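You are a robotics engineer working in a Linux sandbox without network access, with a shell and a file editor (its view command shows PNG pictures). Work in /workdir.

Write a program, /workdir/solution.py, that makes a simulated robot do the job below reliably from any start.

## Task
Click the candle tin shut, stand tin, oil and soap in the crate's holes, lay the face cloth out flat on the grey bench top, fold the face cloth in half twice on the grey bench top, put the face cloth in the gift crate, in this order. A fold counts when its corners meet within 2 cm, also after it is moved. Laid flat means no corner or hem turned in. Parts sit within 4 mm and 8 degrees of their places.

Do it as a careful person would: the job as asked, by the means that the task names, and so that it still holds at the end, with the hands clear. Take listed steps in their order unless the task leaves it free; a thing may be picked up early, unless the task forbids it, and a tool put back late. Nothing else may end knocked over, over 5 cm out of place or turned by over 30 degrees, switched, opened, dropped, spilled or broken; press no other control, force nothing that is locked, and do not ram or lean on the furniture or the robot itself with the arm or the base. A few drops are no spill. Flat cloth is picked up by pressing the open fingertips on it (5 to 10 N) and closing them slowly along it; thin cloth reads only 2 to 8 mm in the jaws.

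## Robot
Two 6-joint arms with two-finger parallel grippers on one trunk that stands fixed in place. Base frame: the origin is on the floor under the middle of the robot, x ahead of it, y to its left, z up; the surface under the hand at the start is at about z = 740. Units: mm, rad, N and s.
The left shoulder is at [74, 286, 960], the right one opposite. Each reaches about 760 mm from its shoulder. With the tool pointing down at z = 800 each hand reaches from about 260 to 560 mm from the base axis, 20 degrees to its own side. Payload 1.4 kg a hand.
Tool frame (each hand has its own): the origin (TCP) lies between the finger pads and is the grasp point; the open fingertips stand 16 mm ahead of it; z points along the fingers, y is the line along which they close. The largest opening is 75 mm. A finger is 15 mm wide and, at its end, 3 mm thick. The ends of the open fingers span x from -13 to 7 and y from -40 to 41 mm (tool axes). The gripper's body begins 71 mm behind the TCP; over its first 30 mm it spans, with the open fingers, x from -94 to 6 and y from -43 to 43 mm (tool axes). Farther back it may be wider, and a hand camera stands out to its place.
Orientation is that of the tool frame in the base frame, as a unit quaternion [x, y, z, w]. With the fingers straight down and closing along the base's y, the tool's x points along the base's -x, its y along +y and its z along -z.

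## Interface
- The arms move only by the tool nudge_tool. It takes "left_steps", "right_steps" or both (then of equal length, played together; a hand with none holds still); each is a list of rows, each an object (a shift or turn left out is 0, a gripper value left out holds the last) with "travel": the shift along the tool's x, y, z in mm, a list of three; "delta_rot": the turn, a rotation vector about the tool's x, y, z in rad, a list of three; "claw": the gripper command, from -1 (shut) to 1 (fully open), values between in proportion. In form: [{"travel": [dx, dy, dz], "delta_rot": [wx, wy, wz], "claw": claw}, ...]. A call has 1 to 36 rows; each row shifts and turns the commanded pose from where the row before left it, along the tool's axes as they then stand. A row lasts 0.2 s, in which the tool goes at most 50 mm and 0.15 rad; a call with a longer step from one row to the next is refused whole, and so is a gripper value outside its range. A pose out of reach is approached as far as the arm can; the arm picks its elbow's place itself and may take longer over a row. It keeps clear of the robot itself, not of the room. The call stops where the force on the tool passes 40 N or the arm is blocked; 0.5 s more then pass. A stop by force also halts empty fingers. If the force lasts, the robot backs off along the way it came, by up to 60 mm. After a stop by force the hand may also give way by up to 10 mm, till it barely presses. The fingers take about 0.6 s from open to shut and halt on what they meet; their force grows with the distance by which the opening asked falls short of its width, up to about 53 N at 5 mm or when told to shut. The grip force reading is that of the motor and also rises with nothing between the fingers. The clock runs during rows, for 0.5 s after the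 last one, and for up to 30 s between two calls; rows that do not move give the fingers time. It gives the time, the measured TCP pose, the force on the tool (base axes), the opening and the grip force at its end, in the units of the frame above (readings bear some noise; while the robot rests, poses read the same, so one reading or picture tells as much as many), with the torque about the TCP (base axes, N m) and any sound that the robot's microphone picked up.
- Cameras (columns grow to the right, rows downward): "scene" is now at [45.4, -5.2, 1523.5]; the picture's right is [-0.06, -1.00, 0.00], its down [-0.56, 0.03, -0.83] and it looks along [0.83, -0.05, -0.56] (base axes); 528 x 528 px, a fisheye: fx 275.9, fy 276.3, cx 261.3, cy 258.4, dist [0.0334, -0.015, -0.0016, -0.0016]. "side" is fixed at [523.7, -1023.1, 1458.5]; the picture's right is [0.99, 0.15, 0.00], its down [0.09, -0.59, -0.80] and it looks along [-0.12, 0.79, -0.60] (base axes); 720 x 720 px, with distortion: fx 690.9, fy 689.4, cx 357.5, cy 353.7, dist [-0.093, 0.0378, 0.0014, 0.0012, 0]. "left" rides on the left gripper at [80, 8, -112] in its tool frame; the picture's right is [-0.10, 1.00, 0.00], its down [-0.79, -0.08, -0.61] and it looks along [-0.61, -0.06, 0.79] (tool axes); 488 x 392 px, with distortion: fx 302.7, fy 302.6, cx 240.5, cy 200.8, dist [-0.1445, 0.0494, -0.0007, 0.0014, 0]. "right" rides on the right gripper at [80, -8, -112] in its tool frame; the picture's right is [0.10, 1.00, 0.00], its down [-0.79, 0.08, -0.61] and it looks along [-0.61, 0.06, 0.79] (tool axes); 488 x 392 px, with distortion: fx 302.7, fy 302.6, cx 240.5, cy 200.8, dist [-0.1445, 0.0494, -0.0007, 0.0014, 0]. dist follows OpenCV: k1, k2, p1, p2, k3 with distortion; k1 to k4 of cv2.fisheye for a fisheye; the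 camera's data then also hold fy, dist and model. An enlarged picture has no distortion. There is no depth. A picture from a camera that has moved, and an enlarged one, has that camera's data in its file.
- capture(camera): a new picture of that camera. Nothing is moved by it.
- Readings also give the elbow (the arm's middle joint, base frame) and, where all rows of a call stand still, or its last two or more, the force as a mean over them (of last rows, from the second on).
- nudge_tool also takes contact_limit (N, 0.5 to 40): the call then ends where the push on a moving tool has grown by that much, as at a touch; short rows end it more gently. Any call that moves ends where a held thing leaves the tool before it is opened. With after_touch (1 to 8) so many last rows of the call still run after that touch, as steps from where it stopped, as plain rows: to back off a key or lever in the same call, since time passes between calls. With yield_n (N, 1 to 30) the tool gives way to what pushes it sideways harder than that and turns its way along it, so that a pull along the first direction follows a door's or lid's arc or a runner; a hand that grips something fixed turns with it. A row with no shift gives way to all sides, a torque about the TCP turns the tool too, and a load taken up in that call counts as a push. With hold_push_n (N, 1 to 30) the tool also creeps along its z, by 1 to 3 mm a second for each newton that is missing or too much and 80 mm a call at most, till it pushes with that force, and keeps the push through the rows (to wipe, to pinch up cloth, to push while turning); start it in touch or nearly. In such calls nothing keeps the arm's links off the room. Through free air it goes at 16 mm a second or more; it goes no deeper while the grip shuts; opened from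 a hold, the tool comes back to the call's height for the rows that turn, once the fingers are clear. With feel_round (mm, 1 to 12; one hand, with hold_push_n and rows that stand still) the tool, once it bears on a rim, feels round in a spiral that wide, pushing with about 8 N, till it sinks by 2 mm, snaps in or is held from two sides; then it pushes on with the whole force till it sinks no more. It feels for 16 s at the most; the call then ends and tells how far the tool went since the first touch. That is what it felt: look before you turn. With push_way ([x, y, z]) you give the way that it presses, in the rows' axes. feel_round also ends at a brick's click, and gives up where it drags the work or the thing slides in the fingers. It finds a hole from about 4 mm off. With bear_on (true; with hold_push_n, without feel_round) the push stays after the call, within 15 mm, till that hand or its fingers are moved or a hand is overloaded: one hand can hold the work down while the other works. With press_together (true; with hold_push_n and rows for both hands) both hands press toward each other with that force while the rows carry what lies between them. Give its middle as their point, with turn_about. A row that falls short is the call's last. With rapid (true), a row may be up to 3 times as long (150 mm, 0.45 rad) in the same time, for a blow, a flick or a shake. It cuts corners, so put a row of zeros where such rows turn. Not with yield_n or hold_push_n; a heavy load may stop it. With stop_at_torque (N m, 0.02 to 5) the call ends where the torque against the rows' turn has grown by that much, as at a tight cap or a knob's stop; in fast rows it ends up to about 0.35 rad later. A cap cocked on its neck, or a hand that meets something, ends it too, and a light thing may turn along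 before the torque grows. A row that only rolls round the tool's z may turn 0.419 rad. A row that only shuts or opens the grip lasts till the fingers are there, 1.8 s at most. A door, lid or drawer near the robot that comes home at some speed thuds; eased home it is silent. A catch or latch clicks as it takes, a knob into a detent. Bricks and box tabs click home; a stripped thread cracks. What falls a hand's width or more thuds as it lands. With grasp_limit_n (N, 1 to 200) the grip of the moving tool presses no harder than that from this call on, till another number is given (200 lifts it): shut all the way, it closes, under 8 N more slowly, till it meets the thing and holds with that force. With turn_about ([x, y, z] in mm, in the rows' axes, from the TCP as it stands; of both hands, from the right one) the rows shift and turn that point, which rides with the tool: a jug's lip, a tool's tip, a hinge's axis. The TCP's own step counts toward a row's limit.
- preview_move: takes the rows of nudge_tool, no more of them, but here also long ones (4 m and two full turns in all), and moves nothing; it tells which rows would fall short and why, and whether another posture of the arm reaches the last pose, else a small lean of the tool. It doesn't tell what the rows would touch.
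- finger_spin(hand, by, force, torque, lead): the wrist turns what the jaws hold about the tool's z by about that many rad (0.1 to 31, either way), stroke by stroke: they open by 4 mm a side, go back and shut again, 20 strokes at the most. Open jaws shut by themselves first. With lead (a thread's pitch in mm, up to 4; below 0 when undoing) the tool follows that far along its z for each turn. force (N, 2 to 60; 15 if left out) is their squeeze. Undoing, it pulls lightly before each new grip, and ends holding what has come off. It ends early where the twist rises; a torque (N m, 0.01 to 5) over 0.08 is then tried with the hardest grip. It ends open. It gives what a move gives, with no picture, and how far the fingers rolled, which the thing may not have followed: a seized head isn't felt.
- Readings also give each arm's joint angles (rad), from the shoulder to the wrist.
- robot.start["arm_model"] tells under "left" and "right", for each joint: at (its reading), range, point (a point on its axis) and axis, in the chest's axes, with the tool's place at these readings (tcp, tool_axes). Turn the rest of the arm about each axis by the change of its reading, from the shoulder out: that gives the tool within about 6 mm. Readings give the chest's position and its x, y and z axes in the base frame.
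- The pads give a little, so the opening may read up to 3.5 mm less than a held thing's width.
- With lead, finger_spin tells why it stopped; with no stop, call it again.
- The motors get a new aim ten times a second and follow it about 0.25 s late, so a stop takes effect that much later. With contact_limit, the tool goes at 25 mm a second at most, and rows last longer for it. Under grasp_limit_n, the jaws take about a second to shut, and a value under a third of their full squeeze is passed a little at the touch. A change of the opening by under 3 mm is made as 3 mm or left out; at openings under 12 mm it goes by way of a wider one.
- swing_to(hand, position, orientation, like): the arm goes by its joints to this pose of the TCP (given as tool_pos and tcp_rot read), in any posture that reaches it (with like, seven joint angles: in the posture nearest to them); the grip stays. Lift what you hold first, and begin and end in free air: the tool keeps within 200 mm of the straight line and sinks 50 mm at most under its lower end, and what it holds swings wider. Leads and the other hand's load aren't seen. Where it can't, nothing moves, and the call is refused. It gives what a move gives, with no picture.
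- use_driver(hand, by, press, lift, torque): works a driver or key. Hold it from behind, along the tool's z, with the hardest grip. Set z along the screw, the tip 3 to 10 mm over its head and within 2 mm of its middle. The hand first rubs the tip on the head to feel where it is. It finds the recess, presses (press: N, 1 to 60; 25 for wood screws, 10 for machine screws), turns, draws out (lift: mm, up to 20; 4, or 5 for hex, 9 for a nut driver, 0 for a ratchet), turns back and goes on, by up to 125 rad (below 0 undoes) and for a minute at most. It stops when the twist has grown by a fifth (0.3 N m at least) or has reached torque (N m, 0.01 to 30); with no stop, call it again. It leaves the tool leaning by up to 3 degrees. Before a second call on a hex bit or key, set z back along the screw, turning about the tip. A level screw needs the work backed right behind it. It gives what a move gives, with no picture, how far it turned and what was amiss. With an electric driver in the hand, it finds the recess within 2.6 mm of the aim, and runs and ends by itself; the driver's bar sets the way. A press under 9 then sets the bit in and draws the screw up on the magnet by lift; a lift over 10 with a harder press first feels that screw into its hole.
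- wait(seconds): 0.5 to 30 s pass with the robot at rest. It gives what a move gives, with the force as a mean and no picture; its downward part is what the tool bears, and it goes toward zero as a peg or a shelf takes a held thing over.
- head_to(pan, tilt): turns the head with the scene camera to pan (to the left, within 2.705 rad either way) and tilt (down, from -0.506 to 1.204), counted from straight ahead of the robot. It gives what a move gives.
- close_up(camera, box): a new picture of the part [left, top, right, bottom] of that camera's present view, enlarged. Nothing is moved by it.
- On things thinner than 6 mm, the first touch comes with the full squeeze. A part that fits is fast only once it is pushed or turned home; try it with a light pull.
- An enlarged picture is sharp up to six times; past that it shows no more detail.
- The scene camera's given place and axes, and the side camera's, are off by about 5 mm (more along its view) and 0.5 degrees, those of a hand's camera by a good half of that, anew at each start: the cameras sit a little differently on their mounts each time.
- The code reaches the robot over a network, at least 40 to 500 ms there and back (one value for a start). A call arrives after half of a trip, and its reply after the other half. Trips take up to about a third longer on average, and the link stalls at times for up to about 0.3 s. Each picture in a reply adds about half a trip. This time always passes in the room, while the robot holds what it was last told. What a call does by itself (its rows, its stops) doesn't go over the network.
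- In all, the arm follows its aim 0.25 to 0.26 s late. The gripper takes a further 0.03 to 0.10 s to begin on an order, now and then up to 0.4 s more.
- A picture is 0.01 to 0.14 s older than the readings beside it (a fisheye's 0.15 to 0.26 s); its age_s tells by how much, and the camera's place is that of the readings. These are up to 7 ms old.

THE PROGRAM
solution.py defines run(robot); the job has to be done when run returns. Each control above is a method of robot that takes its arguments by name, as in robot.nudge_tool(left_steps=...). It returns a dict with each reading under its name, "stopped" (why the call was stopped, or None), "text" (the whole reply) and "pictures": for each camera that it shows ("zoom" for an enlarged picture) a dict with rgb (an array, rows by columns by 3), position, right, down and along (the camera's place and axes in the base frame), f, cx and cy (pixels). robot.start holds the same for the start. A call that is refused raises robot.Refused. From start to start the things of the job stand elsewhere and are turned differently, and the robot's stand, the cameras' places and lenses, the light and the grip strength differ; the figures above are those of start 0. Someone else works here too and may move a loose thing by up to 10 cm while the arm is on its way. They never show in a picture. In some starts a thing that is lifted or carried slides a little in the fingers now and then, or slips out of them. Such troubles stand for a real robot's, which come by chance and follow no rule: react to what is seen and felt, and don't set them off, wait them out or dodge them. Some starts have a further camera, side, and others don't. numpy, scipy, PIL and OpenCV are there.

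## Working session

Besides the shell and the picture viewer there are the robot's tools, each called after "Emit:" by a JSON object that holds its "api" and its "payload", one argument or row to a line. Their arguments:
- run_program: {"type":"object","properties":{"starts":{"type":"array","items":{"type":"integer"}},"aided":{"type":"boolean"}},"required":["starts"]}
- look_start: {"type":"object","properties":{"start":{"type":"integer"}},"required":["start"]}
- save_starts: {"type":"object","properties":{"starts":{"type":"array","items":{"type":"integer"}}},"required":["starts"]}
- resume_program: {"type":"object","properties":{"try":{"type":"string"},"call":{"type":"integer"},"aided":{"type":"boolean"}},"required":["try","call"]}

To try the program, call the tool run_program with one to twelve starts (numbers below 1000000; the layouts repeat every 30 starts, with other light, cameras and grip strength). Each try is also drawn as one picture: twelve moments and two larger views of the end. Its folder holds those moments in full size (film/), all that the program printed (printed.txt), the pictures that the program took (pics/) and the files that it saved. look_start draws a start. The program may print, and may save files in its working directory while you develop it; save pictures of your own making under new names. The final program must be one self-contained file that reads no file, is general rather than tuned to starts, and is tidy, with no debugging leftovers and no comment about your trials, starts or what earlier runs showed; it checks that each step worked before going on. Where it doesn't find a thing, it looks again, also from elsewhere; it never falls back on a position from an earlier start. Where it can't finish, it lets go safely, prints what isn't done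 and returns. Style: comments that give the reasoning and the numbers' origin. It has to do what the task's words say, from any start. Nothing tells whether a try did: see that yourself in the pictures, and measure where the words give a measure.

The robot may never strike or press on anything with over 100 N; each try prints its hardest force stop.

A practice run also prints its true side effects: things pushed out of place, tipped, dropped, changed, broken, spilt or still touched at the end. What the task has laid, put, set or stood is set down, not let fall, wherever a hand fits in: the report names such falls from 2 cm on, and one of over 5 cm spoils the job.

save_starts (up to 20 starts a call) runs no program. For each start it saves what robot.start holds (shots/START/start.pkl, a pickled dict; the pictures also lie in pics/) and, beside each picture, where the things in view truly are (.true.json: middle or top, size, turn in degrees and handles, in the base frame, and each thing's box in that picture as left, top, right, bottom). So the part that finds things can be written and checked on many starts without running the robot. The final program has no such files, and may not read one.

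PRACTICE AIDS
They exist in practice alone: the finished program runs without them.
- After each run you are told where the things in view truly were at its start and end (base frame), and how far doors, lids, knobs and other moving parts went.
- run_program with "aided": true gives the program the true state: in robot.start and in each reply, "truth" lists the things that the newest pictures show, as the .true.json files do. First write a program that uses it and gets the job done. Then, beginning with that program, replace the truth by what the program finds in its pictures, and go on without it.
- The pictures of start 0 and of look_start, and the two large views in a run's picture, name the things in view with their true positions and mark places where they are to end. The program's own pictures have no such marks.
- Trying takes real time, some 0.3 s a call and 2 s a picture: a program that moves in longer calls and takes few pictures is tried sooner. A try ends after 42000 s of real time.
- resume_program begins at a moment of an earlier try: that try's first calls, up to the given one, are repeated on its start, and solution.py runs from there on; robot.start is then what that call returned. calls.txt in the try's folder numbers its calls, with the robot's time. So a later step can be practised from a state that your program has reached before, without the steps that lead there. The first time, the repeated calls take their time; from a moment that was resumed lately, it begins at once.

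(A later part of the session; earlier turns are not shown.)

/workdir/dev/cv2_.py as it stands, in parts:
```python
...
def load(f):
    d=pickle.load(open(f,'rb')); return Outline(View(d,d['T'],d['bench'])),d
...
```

View /workdir/dev/m1.png

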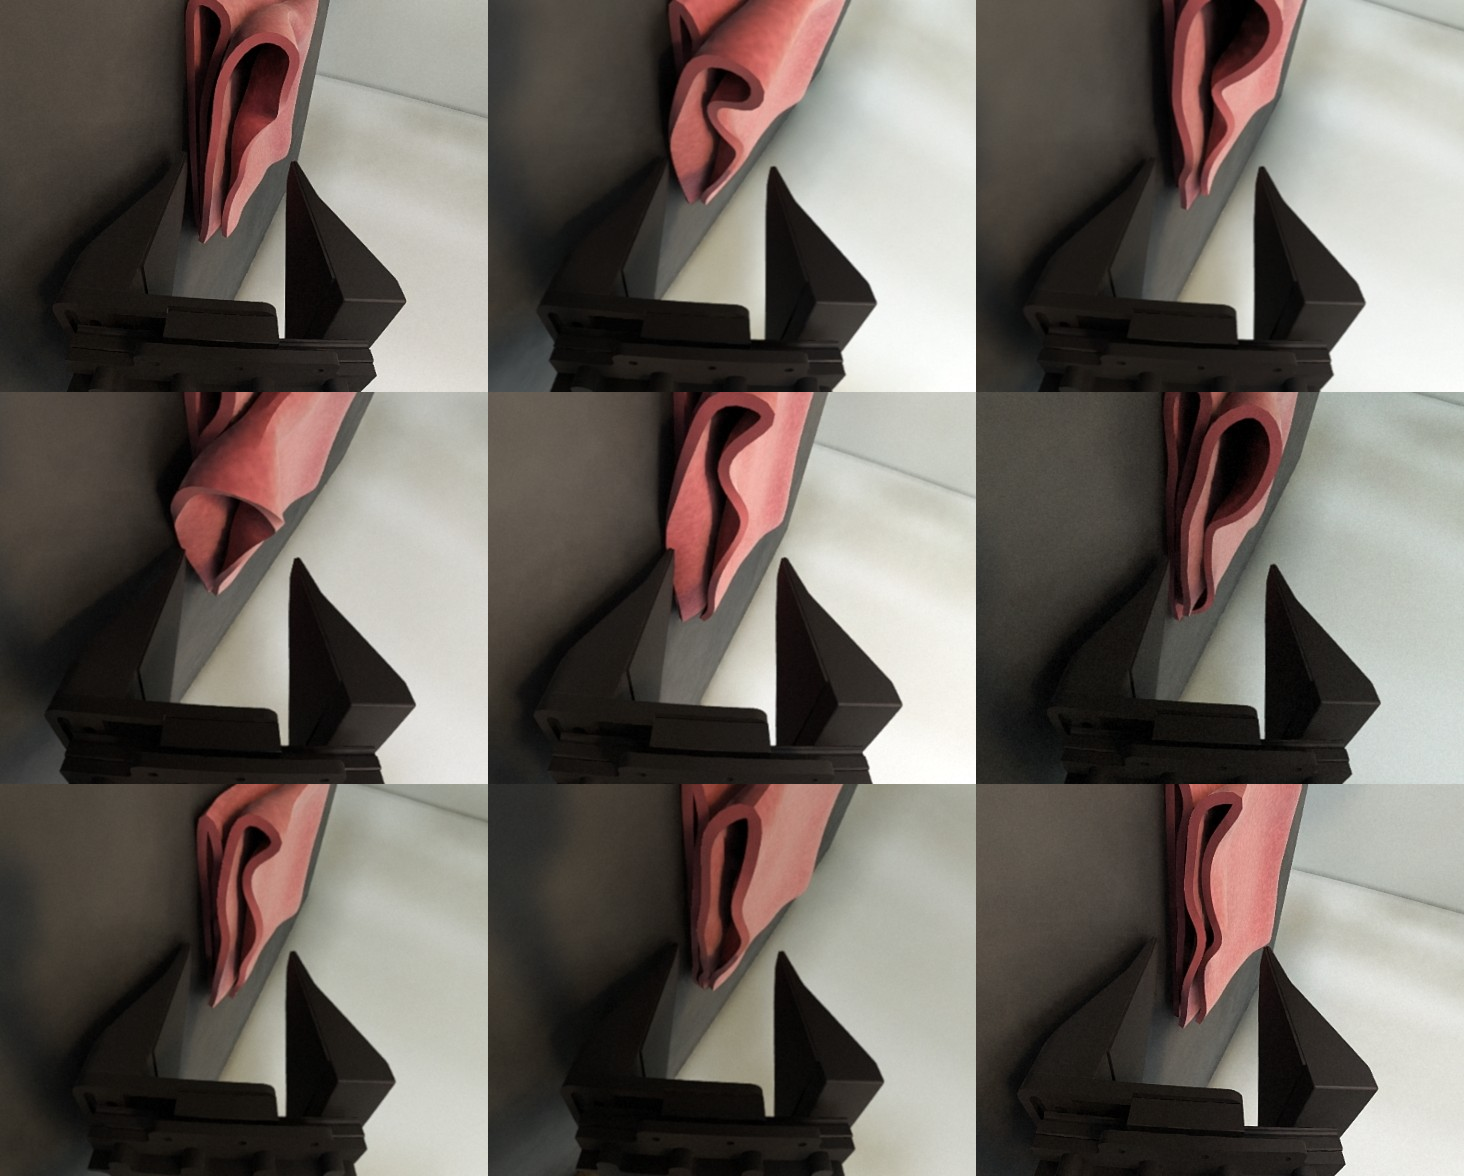

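```bash
cd /workdir && cat dev/c7.py; cat dev/old_folds.py; grep -h -A12 "shift" runs/021_start*/log.txt | grep -E "shift|pinch|SPREAD|RES" | cut -c1-220 | head -60
```

```text
def place_items(rig):
    G=gauge(rig)
    for n,th in (('candle tin',OPEN_TIN),('bottle',OIL),('cube',SOAP),('lid',LID)):
        t=true_thing(rig.start['truth'],n)
        if t: rig.places[th]=G@standing(t['centre'],np.radians(t['yaw']))
def cp(rig,tag,**kw): rig.park(); rig.note(rig.robot.wait(seconds=.5)); gauge(rig); checkpoint(rig,tag,tc=DEBUG['tc'],**kw)
def ints(a): return np.round(a).astype(int).tolist()
def stack(rig,order,axes):
    C=true_corners(rig)[order]; P=(C[:,:2]-C[:,:2].mean(0))@np.array(axes).T
    return ints(np.c_[P,C[:,2]-740]),'SPREAD %.0f'%norm(P[:,None]-P).max()
def plan_shift(rig,o,axes,kind,over):
    end,side=axes; mids=[middle_of(e) for e in o.edges]; mid=lambda w:mids[np.argmax([(m-o.centre)@w for m in mids])]
    Q=o.rim[o.quad]; corner=Q[np.argmax(Q@(end+side))]; L=125; grips=closing_along(QUARTER)
    if kind==0: p=mid(-end); way=unit(mid(end)-p); p=p+8*way; grips=closing_along(0)
    if kind==1: p=mid(end); way=unit(mid(-end)-p); p=p+24*way
    if kind==2: p=mid(side); way=unit(mid(-side)-p); p=p+24*way
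    if kind==3: way=unit(o.centre-corner); p=corner+48*way; L=150
    if kind==4: p=mid(-side); way=unit(mid(side)-p); p=p+8*way; grips=closing_along(0)
    sites=free_sites(rig,[(-40,-100),(170,-100),(170,100),(-40,100)],[(180,-85),(180,85)],3000)
    costs=norm(apply(sites,[(70,0,0)])[:,0,:2]-(410,0))/100; b=np.argsort(costs)[:200]
    lay=[(L,L+60),(L-3,L+20),(.76*L,.88*L,0,.3*over),(.48*L,.56*L,0,.7*over),(.2*L,40,0,over),(0,22,0,over)]
    return plan_carry(rig,standing(p,bearing(way)),[Pinch((0,0),(0,0),grips,60.)],[(5,50),(40,130),(60,L+70)],sites[b],costs[b],lay)
def folds(rig,o,rng,n):
    over=rng.choice([.2,.4,.6]); c=plan_first_fold(rig,o,over); log_carry(c)
    x=apply(inv(c.start),true_corners(rig)); pairs=[sorted(np.nonzero(x[:,1]*s>0)[0],key=lambda i:x[i,0]) for s in (1,-1)]   # bottom, top
    c.run(); way=c.site[:2,0]; o=look_at_cloth(rig)
    def miss(): C=true_corners(rig); return [ints((C[t]-C[b])@c.site[:3,:3]) for b,t in pairs]
    log('RES1 over',over,miss()); push=rng.choice([1.5,3.])
    for rnd in range(2):
        for (b,t),s in zip(pairs,(1,-1)):
            C=true_corners(rig); by=(C[b]-C[t])[:2]
            if norm(by)>5:
                stroke(rig,C[t,:2]-20*way-20*s*c.site[:2,1],by,2*LAYER,push); D=true_corners(rig)-C
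                log('RESS push',push,'asked',ints(by@c.site[:2,:2]),'top',ints(D[t]@c.site[:3,:3]),'bottom',ints(D[b]@c.site[:3,:3]),'miss',miss())
    o=look_at_cloth(rig); cp(rig,'half%d'%n,way=way,pairs=pairs); budget()
    over=rng.choice([0,.4,.8]); c=plan_second_fold(rig,o,way,over); log_carry(c)
    x=apply(inv(c.start),true_corners(rig)); lo,hi=sorted(pairs,key=lambda p:x[p[0],0]); order=[lo[1],lo[0],hi[0],hi[1]]
    R=(c.site@inv(c.start))[:2,:2]; axes=[c.site[:2,0],c.site[:2,1]*np.sign(c.start[:2,1]@way)]
    before=miss(); c.run(); o=look_at_cloth(rig); log('RES2 over',over,'was',before,*stack(rig,order,axes)); cp(rig,'quarter%d'%n,axes=axes,order=order)
    for kind in rng.permutation(5)[:3]:
        budget(); C=true_corners(rig)[order][:,:2]; spread=norm(C[:,None]-C).max()
        if spread>45: break
        if spread>14:
            k=np.argmax(norm(C-C.mean(0))); by=np.delete(C,k,0).mean(0)-C[k]; inward=-unit(axes[0]+axes[1])
            if k==3 or by@inward>0:
                stroke(rig,C[k]+(25 if k==3 else 8)*inward,by,LAYER*(k+1),push); o=look_at_cloth(rig); log('RESQ push',push,'layer',k,'asked',ints(np.array(axes)@by),*stack(rig,order,axes))
        over=rng.choice([0,.6]) if kind in (0,4) else 0.; c=plan_shift(rig,o,axes,kind,over)
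        if not c: log('no shift plan',kind); continue
        log_carry(c); c.run(); axes=[(c.site@inv(c.start))[:2,:2]@a for a in axes]; o=look_at_cloth(rig); log('RES3 kind',kind,'over',over,*stack(rig,order,axes))
def run(robot):
    DEBUG['wall']=4200; DEBUG['across']=[-.3,.5]
    rig=Rig(robot); survey(rig); place_items(rig); cp(rig,'cal'); rng=np.random.default_rng(variant('c7'))
    for n in range(4):
        o=lay_flat(rig,rng); cp(rig,'flat%d'%n); budget()
        try: folds(rig,o,rng,n)
        except Exception: log(traceback.format_exc())
# -------------------------------------------------------- folding the cloth
# Lifted along its middle, the cloth hangs in two equal halves; drawn down, it lies folded.

def middle_of(edge):
    return edge[np.argmin(abs(norm(edge - edge[0]) - norm(edge - edge[-1])))]


def facing(side):
    return [(tool(-side * QUARTER, FACING), 0.0)]


def fold_lay(level, over):
    """The way down. The fingers lean over at its end, as the fold does that they hold."""
    return [(190, 175), (185, 145), (150, 105, 0, 0.3 * over), (100, 50 + level, 0, 0.7 * over),
            (50, 18 + level, 0, over), (0, level, 0, over)]


def plan_first_fold(rig, outline, over=0.4):
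    sites = free_sites(rig, [(-20, -150), (150, -150), (150, 150), (-20, 150)], [(200, -150), (200, 150)], 2000)
    middles = [sites @ pose([66, 0, 0], turn(2, yaw)) for yaw in (QUARTER, -QUARTER)]
    costs = np.min([3 * pair_costs(rig, F, 46, facing) + np.where(F[:, 0, 0] > 0.8, 1 - F[:, 0, 0], np.inf) for F in middles], 0)
    costs += norm(middles[0][:, :2, 3] - (410, 0)) / 300
    best, plans = np.argsort(costs)[:300], []
    for k in range(4):
        P, Q = middle_of(outline.edges[k]), middle_of(outline.edges[k - 2])
        half = norm(P - Q) / 2 - 16
        pinches = [Pinch((0, y * half), (0, y * half), closing_along(0), 38.0) for y in (1, -1)]
        plans.append(plan_carry(rig, standing((P + Q) / 2, bearing(P - Q) - QUARTER), pinches, [(0, 60), (0, 175)],
                                sites[best], costs[best], fold_lay(15, over)))
    return cheapest(plans)


def plan_second_fold(rig, outline, open_way, over=0.4, opening=56.0):
    k = np.argmax([(middle_of(edge) - outline.centre) @ open_way for edge in outline.edges])
    P, Q = middle_of(outline.edges[k]), middle_of(outline.edges[k - 2])
    P, Q = P + 20 * unit(Q - P), Q + 30 * unit(P - Q)       # the first fold is stiff, so farther from that
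    half, start = norm(P - Q) / 2, standing((P + Q) / 2, wrap(bearing(P - Q) - QUARTER, np.pi))
    sites = free_sites(rig, [(-20, -85), (155, -85), (155, 85), (-20, 85)], [(200, -85), (200, 85)], 4000)
    sites = sites[sites[:, 0, 0] > 0.8]
    sites = np.concatenate([sites, sites @ pose([135, 0, 0], turn(2, np.pi))])
    costs = norm(apply(sites, [(70, 0, 0)])[:, 0, :2] - (420, 0)) / 200 + 1 - abs(sites[:, 0, 0])
    best = np.argsort(costs)[:300]
    pinches = [Pinch((0, y * half), (0, y * half), facing(y), opening) for y in (1, -1)]
    return cheapest(plan_carry(rig, start @ pose(0 * UP, turn(2, yaw)), pinches, [(0, 60), (0, 175)],
                               sites[best], costs[best], fold_lay(22, over)) for yaw in (0, np.pi))
```

```bash
cd /workdir && grep -H -E "CHECKPOINT quarter|T f2 after" runs/026_start*/log.txt runs/024_start*/log.txt | cut -c1-230
```

```text
runs/026_start10/log.txt: 235.5   T f2 after [29.7] [[-5, 0, 8], [-6, -21, 13], [-29, -10, 44], [-162, 57, 3]] RES [[-1, -21], [-24, -11], [-157, 56]] SPREAD 174
runs/026_start10/log.txt: 237.2 CHECKPOINT quarter0 call 109
runs/026_start14/log.txt: 398.6   T f2 after [29.4] [[-11, 7, 4], [-5, -13, 6], [0, -15, 10], [-106, -19, 26]] RES [[5, -20], [11, -22], [-95, -26]] SPREAD 106
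runs/026_start14/log.txt: 401.1 CHECKPOINT quarter0 call 143
runs/026_start17/log.txt: 221.9   T f2 after [30.0] [[-22, 8, 5], [-15, 1, 10], [-12, 2, 17], [-193, 37, 3]] RES [[7, -7], [10, -6], [-172, 29]] SPREAD 185
runs/026_start17/log.txt: 223.4 CHECKPOINT quarter0 call 110
runs/026_start20/log.txt: 267.2   T f2 after [29.7] [[-23, -2, 6], [-23, -14, 9], [-10, -15, 13], [-31, -2, 21]] RES [[0, -12], [13, -13], [-8, 0]] SPREAD 25
runs/026_start20/log.txt: 269.7 CHECKPOINT quarter0 call 109
runs/026_start20/log.txt: 462.1   T f2 after [30.0] [[0, 2, 3], [1, -31, 11], [9, -27, 18], [-154, 52, 3]] RES [[1, -33], [9, -29], [-154, 50]] SPREAD 181
runs/026_start20/log.txt: 464.5 CHECKPOINT quarter1 call 178
runs/026_start21/log.txt: 253.0   T f2 after [30.0] [[-3, -5, 6], [-1, -20, 10], [13, -20, 16], [-143, 53, 3]] RES [[2, -15], [16, -15], [-140, 58]] SPREAD 173
runs/026_start21/log.txt: 255.7 CHECKPOINT quarter0 call 109
runs/026_start22/log.txt: 229.9   T f2 after [29.6] [[-23, 3, 3], [-21, -3, 10], [-4, -9, 13], [-10, -8, 20]] RES [[2, -6], [19, -12], [13, -11]] SPREAD 22
runs/026_start22/log.txt: 232.0 CHECKPOINT quarter0 call 111
runs/026_start22/log.txt: 491.4   T f2 after [29.8] [[-13, -6, 4], [-10, -5, 10], [2, -10, 16], [-12, -13, 25]] RES [[3, 0], [15, -5], [2, -8]] SPREAD 16
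runs/026_start22/log.txt: 493.4 CHECKPOINT quarter1 call 203
runs/026_start26/log.txt: 219.3   T f2 after [29.8] [[-22, -1, 3], [-9, -26, 7], [-11, -1, 9], [-11, -3, 15]] RES [[13, -25], [11, 0], [11, -2]] SPREAD 28
runs/026_start26/log.txt: 221.2 CHECKPOINT quarter0 call 101
runs/026_start26/log.txt: 441.0   T f2 after [29.8] [[-14, 0, 3], [-11, -13, 9], [4, -13, 12], [-10, -1, 17]] RES [[2, -13], [17, -13], [4, -1]] SPREAD 21
runs/026_start26/log.txt: 442.9 CHECKPOINT quarter1 call 182
runs/026_start37/log.txt: 292.4   T f2 after [29.7] [[6, -3, 6], [5, -24, 8], [12, -25, 16], [-3, -5, 13]] RES [[-1, -20], [6, -21], [-9, -1]] SPREAD 25
runs/026_start37/log.txt: 294.1 CHECKPOINT quarter0 call 125
runs/026_start4/log.txt: 256.5   T f2 after [30.1] [[-10, -5, 5], [-17, -5, 10], [6, -23, 11], [-17, -5, 17]] RES [[-6, 0], [17, -18], [-6, 0]] SPREAD 29
runs/026_start4/log.txt: 259.0 CHECKPOINT quarter0 call 109
runs/026_start4/log.txt: 450.7   T f2 after [30.6] [[-22, 1, 3], [-15, -3, 10], [-14, -6, 15], [-18, -4, 20]] RES [[7, -4], [9, -7], [4, -5]] SPREAD 11
runs/026_start4/log.txt: 453.1 CHECKPOINT quarter1 call 179
runs/026_start40/log.txt: 327.4   T f2 after [30.0] [[-17, 5, 3], [-18, -1, 8], [-4, -4, 13], [-18, 5, 18]] RES [[-1, -6], [13, -9], [-1, 0]] SPREAD 17
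runs/026_start40/log.txt: 329.0 CHECKPOINT quarter0 call 142
runs/026_start7/log.txt: 226.2   T f2 after [30.4] [[-32, 5, 3], [-34, -10, 9], [-19, -26, 12], [-30, -3, 12]] RES [[-2, -14], [14, -31], [2, -8]] SPREAD 34
runs/026_start7/log.txt: 228.9 CHECKPOINT quarter0 call 97
runs/024_start10/log.txt: 222.3   T f2 after [44.6] [[-15, -2, 4], [-16, -4, 11], [-8, -18, 14], [-17, -19, 23]] [[-671, -407, 247]]
runs/024_start10/log.txt: 223.9 CHECKPOINT quarter0 call 108
runs/024_start14/log.txt: 288.3   T f2 after [43.7] [[-14, -18, 3], [-13, -3, 4], [-18, 1, 14], [-36, -17, 27]] [[-560, -558, 246]]
runs/024_start14/log.txt: 290.7 CHECKPOINT quarter0 call 118
runs/024_start17/log.txt: 200.8   T f2 after [43.7] [[-12, -4, 5], [-11, -3, 11], [-29, -2, 17], [-42, 6, 22]] [[-671, -399, 244]]
runs/024_start17/log.txt: 202.3 CHECKPOINT quarter0 call 107
runs/024_start22/log.txt: 230.1   T f2 after [44.0] [[-15, -11, 3], [-12, -12, 9], [-26, -9, 14], [-37, -9, 25]] [[-563, -566, 245]]
runs/024_start22/log.txt: 232.1 CHECKPOINT quarter0 call 108
runs/024_start26/log.txt: 285.6   T f2 after [43.6] [[-23, 6, 3], [-13, -5, 11], [-20, -12, 15], [-28, -17, 21]] [[-626, -580, 243]]
runs/024_start26/log.txt: 287.4 CHECKPOINT quarter0 call 119
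runs/024_start37/log.txt: 178.0   T f2 after [43.7] [[-11, -18, 3], [-10, -5, 10], [-19, -8, 16], [-32, -13, 23]] [[-424, -545, 249]]
runs/024_start37/log.txt: 179.7 CHECKPOINT quarter0 call 96
runs/024_start4/log.txt: 207.1   T f2 after [43.8] [[-17, -2, 3], [-12, -3, 8], [-20, -10, 17], [-34, -17, 25]] [[-602, -548, 245]]
runs/024_start4/log.txt: 209.5 CHECKPOINT quarter0 call 96
runs/024_start40/log.txt: 268.0   T f2 after [43.9] [[-12, 1, 3], [-14, -2, 10], [-22, -12, 16], [-32, -5, 23]] [[-664, -419, 245]]
runs/024_start40/log.txt: 269.6 CHECKPOINT quarter0 call 122
runs/024_start7/log.txt: 340.5   T f2 after [44.5] [[-23, 3, 3], [-13, -6, 14], [-17, -11, 36], [-74, -20, 29]] [[-638, -537, 246]]
runs/024_start7/log.txt: 343.2 CHECKPOINT quarter0 call 131
```

```bash
cd /workdir && grep -H -E "RES2|RES3|RESQ" runs/021_start*/log.txt | cut -c10-200; grep -H -B4 "RES3" runs/021_start*/log.txt | grep pinch | cut -c10-220
```

```text
start14/log.txt: 423.5 RES2 over 0.40 was [[-8, 1, 6], [-8, -1, 6]] [[-13, 0, 3], [3, 5, 5], [17, -9, 10], [-7, 4, 23]] SPREAD 31
start14/log.txt: 442.8 RESQ push 1.50 layer 2 asked [-22, 12] [[-13, 0, 3], [3, 5, 5], [17, -9, 10], [-7, 4, 23]] SPREAD 31
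start14/log.txt: 493.4 RES3 kind 3 over 0.00 [[-58, -16, 3], [21, -10, 3], [26, 10, 17], [11, 16, 17]] SPREAD 88
start17/log.txt: 264.7 RES2 over 0.40 was [[5, 5, 4], [4, 8, 4]] [[-23, 21, 5], [24, -8, 4], [2, -13, 9], [-3, 0, 14]] SPREAD 55
start17/log.txt: 505.8 RES2 over 0.00 was [[1, 7, 7], [1, 2, 7]] [[-38, 2, 3], [3, -13, 3], [16, 2, 3], [20, 10, 8]] SPREAD 58
start20/log.txt: 305.1 RES2 over 0.40 was [[-9, -1, 6], [-11, -1, 7]] [[-17, 3, 3], [8, -2, 3], [14, -4, 10], [-5, 2, 21]] SPREAD 32
start20/log.txt: 337.0 RES3 kind 1 over 0.00 [[-17, -9, 3], [5, -2, 3], [12, 2, 9], [1, 8, 20]] SPREAD 31
start20/log.txt: 370.1 RES3 kind 0 over 0.60 [[-9, -1, 3], [1, -3, 8], [10, -2, 16], [-1, 6, 28]] SPREAD 19
start20/log.txt: 387.8 RESQ push 3.00 layer 2 asked [-13, 3] [[-8, -1, 3], [1, -3, 8], [10, -3, 14], [-3, 7, 29]] SPREAD 19
start20/log.txt: 426.7 RES3 kind 3 over 0.00 [[-85, -12, 3], [-36, -25, 3], [73, 15, 9], [48, 21, 7]] SPREAD 160
start22/log.txt: 314.9 RES2 over 0.00 was [[-2, 7, 4], [-3, 10, 4]] [[-37, 0, 3], [-31, -11, 3], [33, 3, 3], [35, 9, 8]] SPREAD 73
start34/log.txt: 323.4 RES2 over 0.00 was [[7, -6, 6], [6, 0, 5]] [[-35, -4, 3], [3, -9, 3], [13, 6, 3], [19, 7, 6]] SPREAD 55
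start37/log.txt: 458.7 RES2 over 0.40 was [[1, -9, 3], [1, -6, 4]] [[-22, 16, 5], [11, -8, 5], [14, -14, 8], [-3, 5, 13]] SPREAD 47
start4/log.txt: 292.4 RES2 over 0.00 was [[-8, -5, 3], [-4, 2, 5]] [[-34, 3, 3], [-12, -1, 3], [31, -11, 4], [15, 9, 3]] SPREAD 67
start6/log.txt: 328.6 RES2 over 0.40 was [[-10, 10, 0], [-9, 12, 0]] [[-17, 9, 5], [6, -17, 3], [13, -11, 11], [-2, 19, 3]] SPREAD 37
start6/log.txt: 360.4 RES3 kind 2 over 0.00 [[-10, 2, 3], [-15, -30, 3], [22, -3, 3], [3, 31, 3]] SPREAD 64
start7/log.txt: 286.0 RES2 over 0.80 was [[-12, -35, 12], [-23, -49, 0]] [[-10, 3, 3], [3, 1, 6], [16, -6, 4], [-9, 2, 20]] SPREAD 28
start7/log.txt: 309.9 RESQ push 3.00 layer 2 asked [-22, 8] [[-10, 2, 3], [3, 1, 5], [17, -5, 4], [-10, 2, 21]] SPREAD 28
start7/log.txt: 349.4 RES3 kind 2 over 0.00 [[-14, -6, 3], [2, 3, 5], [15, 1, 3], [-4, 2, 38]] SPREAD 30
start7/log.txt: 368.6 RESQ push 3.00 layer 2 asked [-21, -1] [[-13, -7, 3], [3, 2, 3], [17, 1, 3], [-7, 3, 32]] SPREAD 31
start7/log.txt: 400.6 RES3 kind 4 over 0.60 [[-51, 12, 3], [-37, -1, 5], [57, -7, 3], [31, -4, 10]] SPREAD 110
start14/log.txt- 457.5 pinch 0 60.00 left [444.8  43.9 761.5] [41.5 -1.3  1.6] off [-8.3  2.5  5.5] w 7.40 [-2.5  3.4  8.4]
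start14/log.txt- 457.5 pinched [7.4, 36.3] [[501, 136, 25], [485, 140, 14], [485, 133, 2], [496, 146, 7]]
start20/log.txt- 319.6 pinch 0 60.00 left [450.   13.9 762.8] [-6.8 -0.8 -0.6] off [-0.8 -1.7  6.8] w 12.00 [ 1.1 -0.7 11.3]
start20/log.txt- 319.6 pinched [12.0, 35.7] [[466, -33, 19], [458, -41, 6], [437, -43, 3], [451, -26, 37]]
start20/log.txt- 350.1 pinch 0 60.00 left [364.9 -21.6 763. ] [-71.6  -0.4   2.3] off [6.8 1.  7. ] w 10.20 [ 3.  -3.4 11.4]
start20/log.txt- 350.1 pinched [10.2, 35.7] [[515, -22, 12], [507, -22, 4], [484, -24, 3], [504, -32, 19]]
start20/log.txt- 405.6 pinch 0 60.00 right [396.5 -39.8 768.3] [72.6 -1.2  0.2] off [-3.6 -2.7 12.3] w 8.70 [ 0.1  2.1 10.5]
start20/log.txt- 405.6 pinched [35.7, 8.7] [[386, -90, 35], [377, -80, 6], [371, -73, 3], [369, -77, 29]]
start6/log.txt- 342.6 pinch 0 60.00 left [387.3  48.  765.2] [-84.5  -1.2   0.4] off [0.3 5.5 9.2] w 12.20 [ 0.2 -0.1 11.1]
start6/log.txt- 342.6 pinched [12.2, 35.6] [[422, 70, 3], [408, 54, 2], [439, 38, 3], [438, 49, 11]]
start7/log.txt- 322.7 pinch 0 60.00 right [457.9 -61.9 767.9] [-63.1  -1.    0. ] off [-0.3  2.9 11.9] w 14.70 [ 1.2 -1.1 11.1]
start7/log.txt- 322.7 pinched [35.5, 14.7] [[507, -50, 4], [496, -62, 3], [484, -67, 2], [486, -69, 17]]
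start7/log.txt- 381.5 pinch 0 60.00 right [410.   38.9 766.8] [19.2  1.7 -1.6] off [-2.8 -6.7 10.6] w 6.30 [ 2.1  1.5 12.1]
start7/log.txt- 381.5 pinched [35.5, 6.3] [[516, -37, 3], [508, -49, 6], [483, -63, 3], [496, -48, 40]]
```

```bash
cd /workdir && grep -H -E "T f1 (pinched|laid|after)|aim|drag " runs/026_start*/log.txt | cut -c10-230 | head -80
```

```text
start10/log.txt: 167.0 drag 68.03
start10/log.txt: 187.6   T f1 pinched [4.1, 5.4] [[-207, 145, 3], [-208, -145, 1], [56, -152, 9], [62, 147, 6]] [[-212, 126, 1], [-216, -132, 7]]
start10/log.txt: 193.1 aim [12.9 11.1 20.6  8.9]
start10/log.txt: 195.2   T f1 laid [4.1, 3.0] [[-43, 153, 21], [-35, -140, 18], [22, -130, 9], [2, 161, 5]] [[-48, 138, 18], [-39, -129, 24]]
start10/log.txt: 204.7   T f1 after [36.2, 36.2] [[-6, 155, 15], [0, -137, 15], [22, -130, 9], [2, 161, 6]] RES L [-8, -6, 9] R [-22, -6, 6]
start14/log.txt: 331.2 drag 41.18
start14/log.txt: 342.8   T f1 pinched [2.5, 3.7] [[-228, 147, 1], [-236, -136, 1], [32, -151, 4], [38, 148, 3]] [[-238, 133, -1], [-235, -121, 6]]
start14/log.txt: 347.9 aim [19.   1.3 22.9 -3.2]
start14/log.txt: 350.7   T f1 laid [2.5, 3.7] [[-33, 139, 21], [-43, -146, 13], [32, -147, 4], [29, 145, 3]] [[-42, 128, 17], [-38, -135, 19]]
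start14/log.txt: 361.0   T f1 after [36.0, 35.6] [[11, 139, 15], [7, -155, 16], [28, -150, 4], [28, 146, 3]] RES L [-17, -8, 12] R [-21, -6, 12]
start17/log.txt: 160.0 drag 78.82
start17/log.txt: 170.7   T f1 pinched [3.9, 2.7] [[-197, 146, 2], [-201, -141, 3], [68, -147, 8], [60, 151, 11]] [[-205, 131, 1], [-199, -126, 5]]
start17/log.txt: 175.4 aim [ 1.5  6.4 11.9  1.5]
start17/log.txt: 176.9   T f1 laid [3.8, 2.7] [[-53, 143, 19], [-54, -147, 13], [11, -141, 8], [-12, 153, 10]] [[-60, 130, 18], [-49, -134, 21]]
start17/log.txt: 186.4   T f1 after [35.8, 35.9] [[-1, 142, 11], [7, -151, 11], [14, -143, 6], [-11, 153, 7]] RES L [9, -11, 4] R [-7, -8, 5]
start20/log.txt: 198.0 drag 71.77
start20/log.txt: 210.2   T f1 pinched [3.0, 3.9] [[-212, 144, 2], [-204, -145, 4], [60, -149, 9], [56, 149, 6]] [[-212, 132, 2], [-207, -125, 5]]
start20/log.txt: 215.7 aim [16.7 -0.5 12.6 -1.2]
start20/log.txt: 218.3   T f1 laid [2.7, 3.6] [[-46, 141, 21], [-48, -155, 21], [-3, -152, 9], [4, 138, 5]] [[-45, 129, 19], [-47, -139, 21]]
start20/log.txt: 228.5   T f1 after [35.7, 35.7] [[-7, 140, 17], [-15, -156, 16], [-3, -152, 9], [4, 139, 4]] RES L [-11, 1, 13] R [-12, -4, 7]
start20/log.txt: 393.5 drag 65.57
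start20/log.txt: 409.3   T f1 pinched [3.3, 4.2] [[-234, 123, 4], [-202, -152, 1], [62, -149, 3], [51, 149, 9]] [[-214, 122, 2], [-204, -138, 5]]
start20/log.txt: 414.6 aim [21.4  5.7 27.9  7.9]
start20/log.txt: 417.6   T f1 laid [3.0, 4.2] [[-59, 137, 14], [-37, -143, 11], [22, -145, 3], [22, 149, 9]] [[-41, 134, 20], [-30, -129, 23]]
start20/log.txt: 428.1   T f1 after [36.6, 36.3] [[1, 143, 15], [-8, -145, 18], [26, -144, 3], [23, 151, 9]] RES L [-22, -7, 6] R [-34, -1, 15]
start21/log.txt: 182.9 drag 130
start21/log.txt: 198.9   T f1 pinched [4.0, 4.0] [[-139, 143, 3], [-154, -148, 1], [111, -153, 9], [126, 142, 3]] [[-137, 130, -2], [-153, -129, 5]]
start21/log.txt: 204.8 aim [25.1 -3.1 18.1  5.4]
start21/log.txt: 208.0   T f1 laid [4.0, 3.8] [[-40, 144, 22], [-46, -150, 17], [13, -140, 9], [2, 148, 3]] [[-37, 129, 17], [-43, -134, 21]]
start21/log.txt: 218.3   T f1 after [35.8, 36.2] [[-5, 142, 15], [-4, -149, 16], [13, -140, 9], [2, 148, 3]] RES L [-7, -5, 12] R [-18, -9, 7]
start22/log.txt: 159.8 drag 60.76
start22/log.txt: 171.7   T f1 pinched [7.2, 3.2] [[-222, 144, 3], [-214, -145, 1], [45, -153, 3], [54, 143, 7]] [[-212, 129, 0], [-221, -129, 6]]
start22/log.txt: 176.7 aim [18.3  3.7 14.8  5.3]
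start22/log.txt: 178.9   T f1 laid [7.0, 3.2] [[-56, 142, 19], [-42, -147, 19], [11, -137, 3], [5, 151, 7]] [[-44, 131, 18], [-46, -134, 23]]
start22/log.txt: 188.5   T f1 after [36.0, 35.8] [[7, 137, 11], [4, -141, 14], [11, -137, 3], [4, 151, 7]] RES L [3, -14, 4] R [-7, -4, 11]
start22/log.txt: 427.2 drag 72.47
start22/log.txt: 438.8   T f1 pinched [3.6, 3.2] [[-215, 141, 5], [-212, -145, 2], [55, -149, 11], [51, 147, 6]] [[-212, 128, 0], [-207, -130, 6]]
start22/log.txt: 443.8 aim [-0.9  3.1  7.7  2.6]
start22/log.txt: 445.6   T f1 laid [3.6, 3.2] [[-65, 142, 22], [-60, -148, 13], [0, -143, 11], [-16, 149, 6]] [[-64, 128, 17], [-52, -135, 22]]
start22/log.txt: 455.3   T f1 after [36.0, 36.4] [[-10, 144, 12], [1, -146, 16], [1, -144, 7], [-16, 149, 3]] RES L [7, -4, 9] R [0, -2, 9]
start26/log.txt: 138.0 drag 92.23
start26/log.txt: 162.1   T f1 pinched [4.4, 4.0] [[-188, 140, 1], [-181, -148, 5], [85, -145, 3], [73, 152, 4]] [[-177, 129, 2], [-181, -131, 5]]
start26/log.txt: 167.3 aim [11.1 13.7  8.7  0.1]
start26/log.txt: 169.2   T f1 laid [4.2, 4.0] [[-62, 147, 11], [-52, -148, 21], [6, -135, 3], [-4, 162, 4]] [[-53, 136, 17], [-51, -133, 20]]
start26/log.txt: 178.7   T f1 after [35.8, 35.6] [[2, 143, 9], [-19, -149, 15], [6, -135, 3], [-3, 161, 4]] RES L [5, -18, 5] R [-24, -14, 12]
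start26/log.txt: 377.2 drag 120.69
start26/log.txt: 388.5   T f1 pinched [4.0, 4.0] [[-160, 140, 4], [-157, -150, 2], [107, -152, 5], [106, 148, 10]] [[-158, 126, 1], [-159, -130, 5]]
start26/log.txt: 393.9 aim [16.2  1.4 13.6 -2.9]
start26/log.txt: 396.0   T f1 laid [4.0, 3.8] [[-48, 141, 20], [-47, -156, 18], [6, -149, 5], [-4, 144, 10]] [[-46, 127, 16], [-45, -138, 21]]
start26/log.txt: 405.7   T f1 after [36.4, 35.6] [[-13, 141, 15], [-8, -154, 13], [6, -149, 5], [-4, 144, 9]] RES L [-9, -2, 6] R [-14, -5, 8]
start37/log.txt: 228.9 drag 42.27
start37/log.txt: 243.5   T f1 pinched [4.5, 3.6] [[-244, 147, 2], [-241, -141, 2], [24, -152, 8], [25, 146, 10]] [[-244, 132, 3], [-235, -129, 5]]
start37/log.txt: 248.3 aim [20.4  3.8 22.9  0.2]
start37/log.txt: 250.4   T f1 laid [3.6, 3.6] [[-44, 142, 18], [-64, -147, 7], [3, -155, 10], [19, 139, 9]] [[-43, 128, 17], [-31, -118, 28]]
start37/log.txt: 260.1   T f1 after [36.4, 35.6] [[1, 120, 11], [-15, -165, 10], [4, -167, 10], [20, 126, 9]] RES L [-20, -6, 2] R [-19, 1, 0]
start4/log.txt: 187.4 drag 97.12
start4/log.txt: 200.6   T f1 pinched [4.2, 3.8] [[-190, 138, 2], [-185, -146, 1], [72, -157, 6], [77, 141, 10]] [[-189, 123, 1], [-184, -132, 7]]
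start4/log.txt: 206.1 aim [15.3 -0.7 11.7 -4.4]
start4/log.txt: 208.8   T f1 laid [4.2, 3.8] [[-50, 140, 19], [-55, -148, 14], [3, -156, 7], [8, 137, 9]] [[-47, 126, 17], [-48, -139, 24]]
start4/log.txt: 218.7   T f1 after [36.2, 35.8] [[-8, 138, 14], [2, -154, 14], [3, -157, 7], [8, 137, 10]] RES L [-16, 1, 4] R [0, 3, 7]
start4/log.txt: 383.2 drag 83.42
start4/log.txt: 395.3   T f1 pinched [3.5, 4.0] [[-199, 145, 2], [-186, -142, 1], [69, -148, 3], [69, 149, 3]] [[-189, 134, 2], [-192, -123, 7]]
start4/log.txt: 400.8 aim [20.5  5.2 11.9  3.5]
start4/log.txt: 403.7   T f1 laid [3.5, 3.8] [[-57, 134, 13], [-45, -150, 18], [6, -143, 3], [20, 142, 3]] [[-44, 131, 19], [-47, -135, 23]]
start4/log.txt: 413.6   T f1 after [36.3, 36.3] [[15, 136, 12], [4, -152, 13], [7, -144, 3], [19, 144, 3]] RES L [-5, -8, 9] R [-4, -8, 10]
start40/log.txt: 266.3 drag 69.13
start40/log.txt: 282.1   T f1 pinched [4.0, 3.0] [[-207, 146, 3], [-208, -147, 1], [53, -154, 7], [59, 143, 11]] [[-213, 132, 0], [-209, -127, 5]]
start40/log.txt: 286.9 aim [7.6 3.  9.2 2.5]
start40/log.txt: 288.4   T f1 laid [4.0, 3.0] [[-49, 142, 23], [-60, -147, 14], [3, -146, 8], [-10, 147, 11]] [[-54, 131, 19], [-52, -138, 21]]
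start40/log.txt: 297.8   T f1 after [36.3, 36.6] [[-12, 143, 16], [-4, -148, 12], [1, -147, 7], [-10, 147, 11]] RES L [-3, -4, 5] R [-5, -1, 5]
start7/log.txt: 147.5 drag 43.55
start7/log.txt: 162.8   T f1 pinched [4.0, 3.9] [[-238, 142, 2], [-241, -146, 2], [21, -155, 3], [31, 142, 4]] [[-239, 129, 3], [-237, -127, 7]]
start7/log.txt: 168.0 aim [21.3  0.6 19.9 -0.4]
start7/log.txt: 171.0   T f1 laid [3.6, 3.9] [[-40, 142, 17], [-53, -147, 12], [20, -148, 3], [25, 142, 4]] [[-40, 129, 17], [-41, -136, 21]]
start7/log.txt: 181.3   T f1 after [36.0, 36.3] [[-2, 138, 16], [3, -150, 9], [19, -150, 3], [25, 142, 4]] RES L [-27, -4, 12] R [-16, 1, 6]
```

```bash
cd /workdir && python3 -c "
import pickle,glob
for f in ['runs/026_start4/dbg/032_cloth.pkl','runs/026_start4/dbg/035_cloth.pkl','runs/026_start4/dbg/040_cloth.pkl','runs/026_start4/dbg/043_cloth.pkl']:
    d=pickle.load(open(f,'rb')); print(f,d['truth'])
"; grep -H -E "T st " runs/026_start*/log.txt | cut -c10-230 | head -70
```

```text
runs/026_start4/dbg/032_cloth.pkl {'name': 'face cloth', 'centre': [460.0, 146.0, 743.0], 'corners': [[579.0, -26.0, 743.0], [628.0, 263.0, 743.0], [346.0, 319.0, 743.0], [292.0, 25.0, 743.0]], 'top_z': 749.0, 'own_corners': [[628.0, 263.0, 743.0], [579.0, -26.0, 743.0], [292.0, 25.0, 743.0], [346.0, 319.0, 743.0]], 'lies_open': 0.99}
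runs/026_start4/dbg/035_cloth.pkl {'name': 'face cloth', 'centre': [465.0, 145.0, 746.0], 'corners': [[502.0, -16.0, 753.0], [569.0, 273.0, 743.0], [429.0, 307.0, 753.0], [361.0, 16.0, 743.0]], 'top_z': 757.0, 'own_corners': [[569.0, 273.0, 743.0], [507.0, -9.0, 743.0], [502.0, -16.0, 753.0], [563.0, 266.0, 752.0]], 'lies_open': 0.52}
runs/026_start4/dbg/040_cloth.pkl {'name': 'face cloth', 'centre': [453.0, 86.0, 752.0], 'corners': [[506.0, 1.0, 750.0], [540.0, 143.0, 761.0], [395.0, 175.0, 756.0], [366.0, 34.0, 767.0]], 'top_z': 773.0, 'own_corners': [[505.0, 4.0, 760.0], [511.0, 7.0, 743.0], [506.0, 1.0, 750.0], [502.0, 0.0, 755.0]], 'lies_open': 0.27}
runs/026_start4/dbg/043_cloth.pkl {'name': 'face cloth', 'centre': [536.0, -290.0, 763.0], 'corners': [[472.0, -368.0, 758.0], [601.0, -377.0, 748.0], [589.0, -207.0, 759.0], [461.0, -232.0, 785.0]], 'top_z': 793.0, 'own_corners': [[608.0, -364.0, 751.0], [591.0, -318.0, 748.0], [579.0, -375.0, 749.0], [601.0, -377.0, 748.0]], 'lies_open': 0.26}
start20/log.txt: 269.7   T st before [35.7] [[13, -78, 6], [11, -66, 9], [-2, -67, 13], [21, -77, 21]] [[-600, 218, 243]]
start20/log.txt: 277.3   T st down [49.5] [[13, -78, 6], [11, -66, 9], [-2, -67, 13], [21, -77, 21]] [[-3, 2, 35]]
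start20/log.txt: 282.0   T st slid [49.5] [[33, -76, 5], [33, -65, 9], [19, -65, 12], [41, -76, 20]] [[50, -1, 26]]
start20/log.txt: 290.8   T st shut [8.4] [[34, -74, 7], [34, -63, 11], [22, -62, 19], [44, -74, 20]] [[50, 1, 21]]
start20/log.txt: 294.8   T st hung [8.4] [[43, -76, 23], [93, -58, 208], [87, -59, 222], [111, -70, 213]] [[107, 3, 212]]
start20/log.txt: 298.4   T st laid [8.4] [[31, -82, 8], [-17, -59, 18], [-21, -65, 34], [5, -76, 25]] [[3, -2, 27]]
start20/log.txt: 307.6   T st after [30.6] [[31, -82, 8], [-22, -58, 3], [-25, -66, 7], [6, -78, 15]] RES [[-53, 24], [-56, 16], [-25, 4]] SPREAD 58
start22/log.txt: 232.0   T st before [35.8] [[13, -75, 3], [10, -70, 10], [-6, -64, 13], [0, -65, 20]] [[-553, 286, 245]]
start22/log.txt: 239.3   T st down [49.8] [[13, -75, 3], [9, -70, 10], [-6, -64, 11], [0, -65, 20]] [[1, 2, 31]]
start22/log.txt: 243.8   T st slid [49.8] [[36, -75, 3], [33, -69, 10], [18, -64, 14], [24, -65, 20]] [[53, -1, 28]]
start22/log.txt: 247.3   T st shut [6.4] [[39, -71, 3], [36, -65, 13], [22, -61, 24], [30, -64, 27]] [[53, 0, 26]]
start22/log.txt: 251.0   T st hung [6.2] [[76, -51, 195], [110, -57, 218], [107, -54, 237], [116, -59, 233]] [[122, 3, 217]]
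start22/log.txt: 254.5   T st laid [6.2] [[-6, -72, 3], [-15, -63, 21], [-27, -59, 38], [-19, -62, 37]] [[-1, 0, 27]]
start22/log.txt: 268.1   T st after [29.6] [[-5, -73, 3], [-16, -64, 8], [-33, -58, 10], [-24, -63, 17]] RES [[-10, 9], [-28, 15], [-19, 10]] SPREAD 31
start22/log.txt: 493.4   T st before [36.4] [[16, -56, 4], [13, -57, 10], [0, -53, 16], [13, -48, 25]] [[-552, 252, 243]]
start22/log.txt: 499.9   T st down [50.4] [[16, -56, 4], [13, -57, 10], [0, -53, 16], [13, -48, 25]] [[-3, 2, 32]]
start22/log.txt: 504.4   T st slid [50.4] [[24, -51, 3], [23, -53, 9], [13, -51, 9], [21, -49, 34]] [[50, 0, 29]]
start22/log.txt: 507.6   T st shut [9.4] [[28, -35, 2], [21, -38, 5], [6, -55, 40], [21, -48, 42]] [[50, 2, 25]]
start22/log.txt: 516.8   T st hung [8.8] [[88, -29, 196], [83, -28, 204], [79, -51, 253], [96, -43, 248]] [[108, 1, 220]]
start22/log.txt: 520.5   T st laid [8.8] [[-15, -24, 3], [-20, -24, 10], [-24, -49, 57], [-8, -42, 53]] [[1, 4, 26]]
start22/log.txt: 532.6   T st after [29.6] [[-34, -35, 3], [-41, -36, 8], [-47, -41, 19], [-29, -39, 28]] RES [[-7, 0], [-13, -6], [5, -4]] SPREAD 18
start26/log.txt: 221.2   T st before [35.6] [[11, -68, 3], [-4, -44, 7], [0, -69, 9], [0, -67, 15]] [[-540, 297, 239]]
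start26/log.txt: 228.2   T st down [50.4] [[11, -68, 3], [-4, -44, 4], [0, -69, 9], [0, -67, 15]] [[-1, 3, 33]]
start26/log.txt: 232.5   T st slid [50.4] [[21, -63, 3], [18, -34, 3], [12, -61, 4], [13, -63, 12]] [[50, 0, 28]]
start26/log.txt: 240.8   T st shut [11.4] [[27, -55, 3], [36, -32, 6], [20, -57, 6], [21, -65, 18]] [[51, 0, 26]]
start26/log.txt: 244.3   T st hung [10.0] [[85, -43, 190], [99, -25, 208], [84, -47, 219], [94, -59, 224]] [[122, 2, 217]]
start26/log.txt: 247.8   T st laid [10.0] [[-32, -55, 3], [-28, -25, 7], [-46, -46, 9], [-44, -58, 17]] [[-5, 3, 23]]
start26/log.txt: 256.8   T st after [29.6] [[-28, -61, 3], [-44, -37, 3], [-44, -68, 3], [-41, -70, 9]] RES [[-16, 24], [-16, -7], [-13, -9]] SPREAD 33
start26/log.txt: 442.9   T st before [35.6] [[3, -67, 3], [0, -54, 9], [-15, -55, 12], [-1, -66, 17]] [[-516, 341, 244]]
start26/log.txt: 450.2   T st down [49.6] [[3, -67, 3], [0, -54, 9], [-14, -55, 9], [-1, -66, 17]] [[-2, 2, 32]]
start26/log.txt: 454.5   T st slid [49.6] [[39, -65, 3], [36, -52, 8], [24, -54, 5], [36, -66, 16]] [[49, -1, 28]]
start26/log.txt: 471.9   T st shut [8.4] [[40, -63, 5], [38, -48, 11], [27, -47, 7], [38, -62, 25]] [[49, 0, 25]]
start26/log.txt: 475.9   T st hung [8.0] [[42, -62, 17], [97, -51, 203], [85, -48, 200], [108, -65, 225]] [[106, 0, 214]]
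start26/log.txt: 479.4   T st laid [8.0] [[33, -67, 3], [-14, -29, 4], [-18, -39, 5], [-1, -62, 17]] [[5, 1, 27]]
start26/log.txt: 492.8   T st after [30.4] [[33, -67, 3], [-16, -26, 3], [-21, -49, 10], [-1, -62, 9]] RES [[-50, 41], [-54, 18], [-34, 5]] SPREAD 64
start37/log.txt: 294.1   T st before [35.6] [[0, -75, 6], [1, -55, 8], [-7, -54, 16], [9, -74, 13]] [[-529, 253, 243]]
start37/log.txt: 300.3   T st down [49.6] [[0, -75, 6], [1, -55, 8], [-7, -54, 16], [9, -74, 13]] [[0, 2, 33]]
start37/log.txt: 304.5   T st slid [49.6] [[34, -74, 5], [35, -55, 8], [28, -57, 16], [45, -74, 12]] [[53, -3, 27]]
start37/log.txt: 307.6   T st shut [6.4] [[36, -73, 12], [39, -55, 19], [35, -55, 33], [45, -71, 17]] [[52, -2, 25]]
start37/log.txt: 314.4   T st hung [6.2] [[39, -90, 42], [102, -51, 220], [106, -52, 235], [109, -68, 225]] [[109, -1, 217]]
start37/log.txt: 317.9   T st laid [6.2] [[22, -84, 7], [-17, -47, 24], [-7, -51, 42], [-1, -70, 31]] [[1, 2, 25]]
start37/log.txt: 330.1   T st after [29.4] [[22, -84, 6], [-28, -51, 3], [-32, -50, 9], [-8, -69, 5]] RES [[-50, 33], [-55, 34], [-30, 15]] SPREAD 64
start4/log.txt: 259.0   T st before [35.8] [[14, -84, 5], [20, -83, 10], [-4, -67, 11], [20, -83, 17]] [[-566, 211, 242]]
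start4/log.txt: 266.4   T st down [49.9] [[14, -84, 5], [20, -83, 10], [-4, -67, 11], [20, -83, 17]] [[-4, 2, 32]]
start4/log.txt: 271.1   T st slid [49.8] [[32, -81, 5], [37, -81, 10], [15, -64, 11], [38, -81, 16]] [[49, 0, 29]]
start4/log.txt: 274.9   T st shut [6.2] [[33, -79, 5], [39, -78, 10], [16, -60, 18], [40, -78, 17]] [[49, 3, 23]]
start4/log.txt: 278.6   T st hung [6.1] [[25, -67, 69], [91, -70, 209], [102, -61, 236], [100, -72, 211]] [[122, 0, 216]]
start4/log.txt: 282.3   T st laid [6.1] [[-10, -63, 3], [-30, -66, 11], [-39, -59, 33], [-13, -79, 17]] [[-3, 2, 25]]
start4/log.txt: 291.3   T st after [30.2] [[-11, -64, 3], [-30, -67, 4], [-43, -61, 7], [-13, -81, 14]] RES [[-19, -4], [-32, 2], [-2, -18]] SPREAD 36
start4/log.txt: 453.1   T st before [36.3] [[2, -67, 3], [-5, -64, 10], [-7, -60, 15], [-2, -62, 20]] [[-584, 230, 244]]
start4/log.txt: 459.8   T st down [50.2] [[2, -67, 3], [-5, -64, 10], [-7, -60, 15], [-2, -62, 20]] [[0, 1, 31]]
start4/log.txt: 464.5   T st slid [50.2] [[37, -66, 3], [29, -64, 9], [28, -61, 14], [33, -65, 19]] [[53, -1, 29]]
start4/log.txt: 468.4   T st shut [6.6] [[39, -63, 7], [31, -61, 16], [31, -61, 22], [37, -65, 25]] [[53, 0, 26]]
start4/log.txt: 474.6   T st hung [6.6] [[107, -84, 49], [106, -59, 218], [109, -57, 229], [129, -63, 226]] [[123, -1, 216]]
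start4/log.txt: 478.2   T st laid [6.6] [[33, -41, 3], [-24, -38, 9], [-21, -57, 24], [-8, -63, 29]] [[-3, -1, 26]]
start4/log.txt: 486.8   T st after [29.8] [[33, -41, 3], [-25, -36, 4], [-24, -58, 3], [-10, -63, 6]] RES [[-58, 5], [-57, -17], [-44, -22]] SPREAD 60
start40/log.txt: 329.0   T st before [36.6] [[15, -78, 3], [15, -72, 8], [1, -71, 13], [16, -78, 18]] [[-541, 277, 246]]
start40/log.txt: 335.4   T st down [50.5] [[15, -78, 3], [15, -72, 8], [1, -71, 13], [16, -78, 18]] [[-2, 1, 31]]
start40/log.txt: 339.6   T st slid [50.2] [[18, -74, 3], [23, -70, 9], [11, -70, 11], [23, -79, 22]] [[49, -1, 26]]
start40/log.txt: 342.8   T st shut [9.9] [[19, -60, 3], [22, -62, 8], [16, -64, 20], [31, -78, 44]] [[50, 0, 23]]
start40/log.txt: 350.4   T st hung [9.2] [[80, -51, 194], [83, -48, 202], [79, -45, 221], [97, -72, 239]] [[106, 0, 215]]
start40/log.txt: 353.8   T st laid [9.2] [[-32, -33, 7], [-27, -33, 15], [-27, -36, 34], [-15, -63, 47]] [[-1, 6, 27]]
start40/log.txt: 361.6   T st after [30.4] [[-40, -53, 3], [-32, -54, 9], [-44, -54, 10], [-28, -64, 18]] RES [[8, -1], [-4, -1], [12, -11]] SPREAD 19
start7/log.txt: 228.9   T st before [36.3] [[0, -60, 3], [2, -46, 9], [-13, -29, 12], [-2, -52, 12]] [[-588, 285, 244]]
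start7/log.txt: 236.6   T st down [50.3] [[0, -60, 3], [2, -46, 9], [-13, -29, 12], [-2, -52, 12]] [[-2, 1, 31]]
start7/log.txt: 241.5   T st slid [50.3] [[14, -50, 3], [19, -44, 10], [14, -30, 16], [15, -58, 26]] [[52, -2, 31]]
start7/log.txt: 244.6   T st shut [9.3] [[24, -42, 3], [25, -38, 11], [6, -35, 36], [19, -59, 36]] [[51, -1, 26]]
start7/log.txt: 248.2   T st hung [9.0] [[88, -28, 203], [96, -24, 215], [107, -28, 253], [113, -52, 243]] [[125, 3, 216]]
start7/log.txt: 251.9   T st laid [9.0] [[-42, -33, 3], [-39, -27, 14], [-40, -33, 56], [-34, -57, 48]] [[-8, 1, 25]]
start7/log.txt: 261.5   T st after [29.8] [[-45, -61, 3], [-48, -53, 9], [-56, -37, 14], [-39, -63, 10]] RES [[-3, 7], [-11, 24], [5, -2]] SPREAD 30
```

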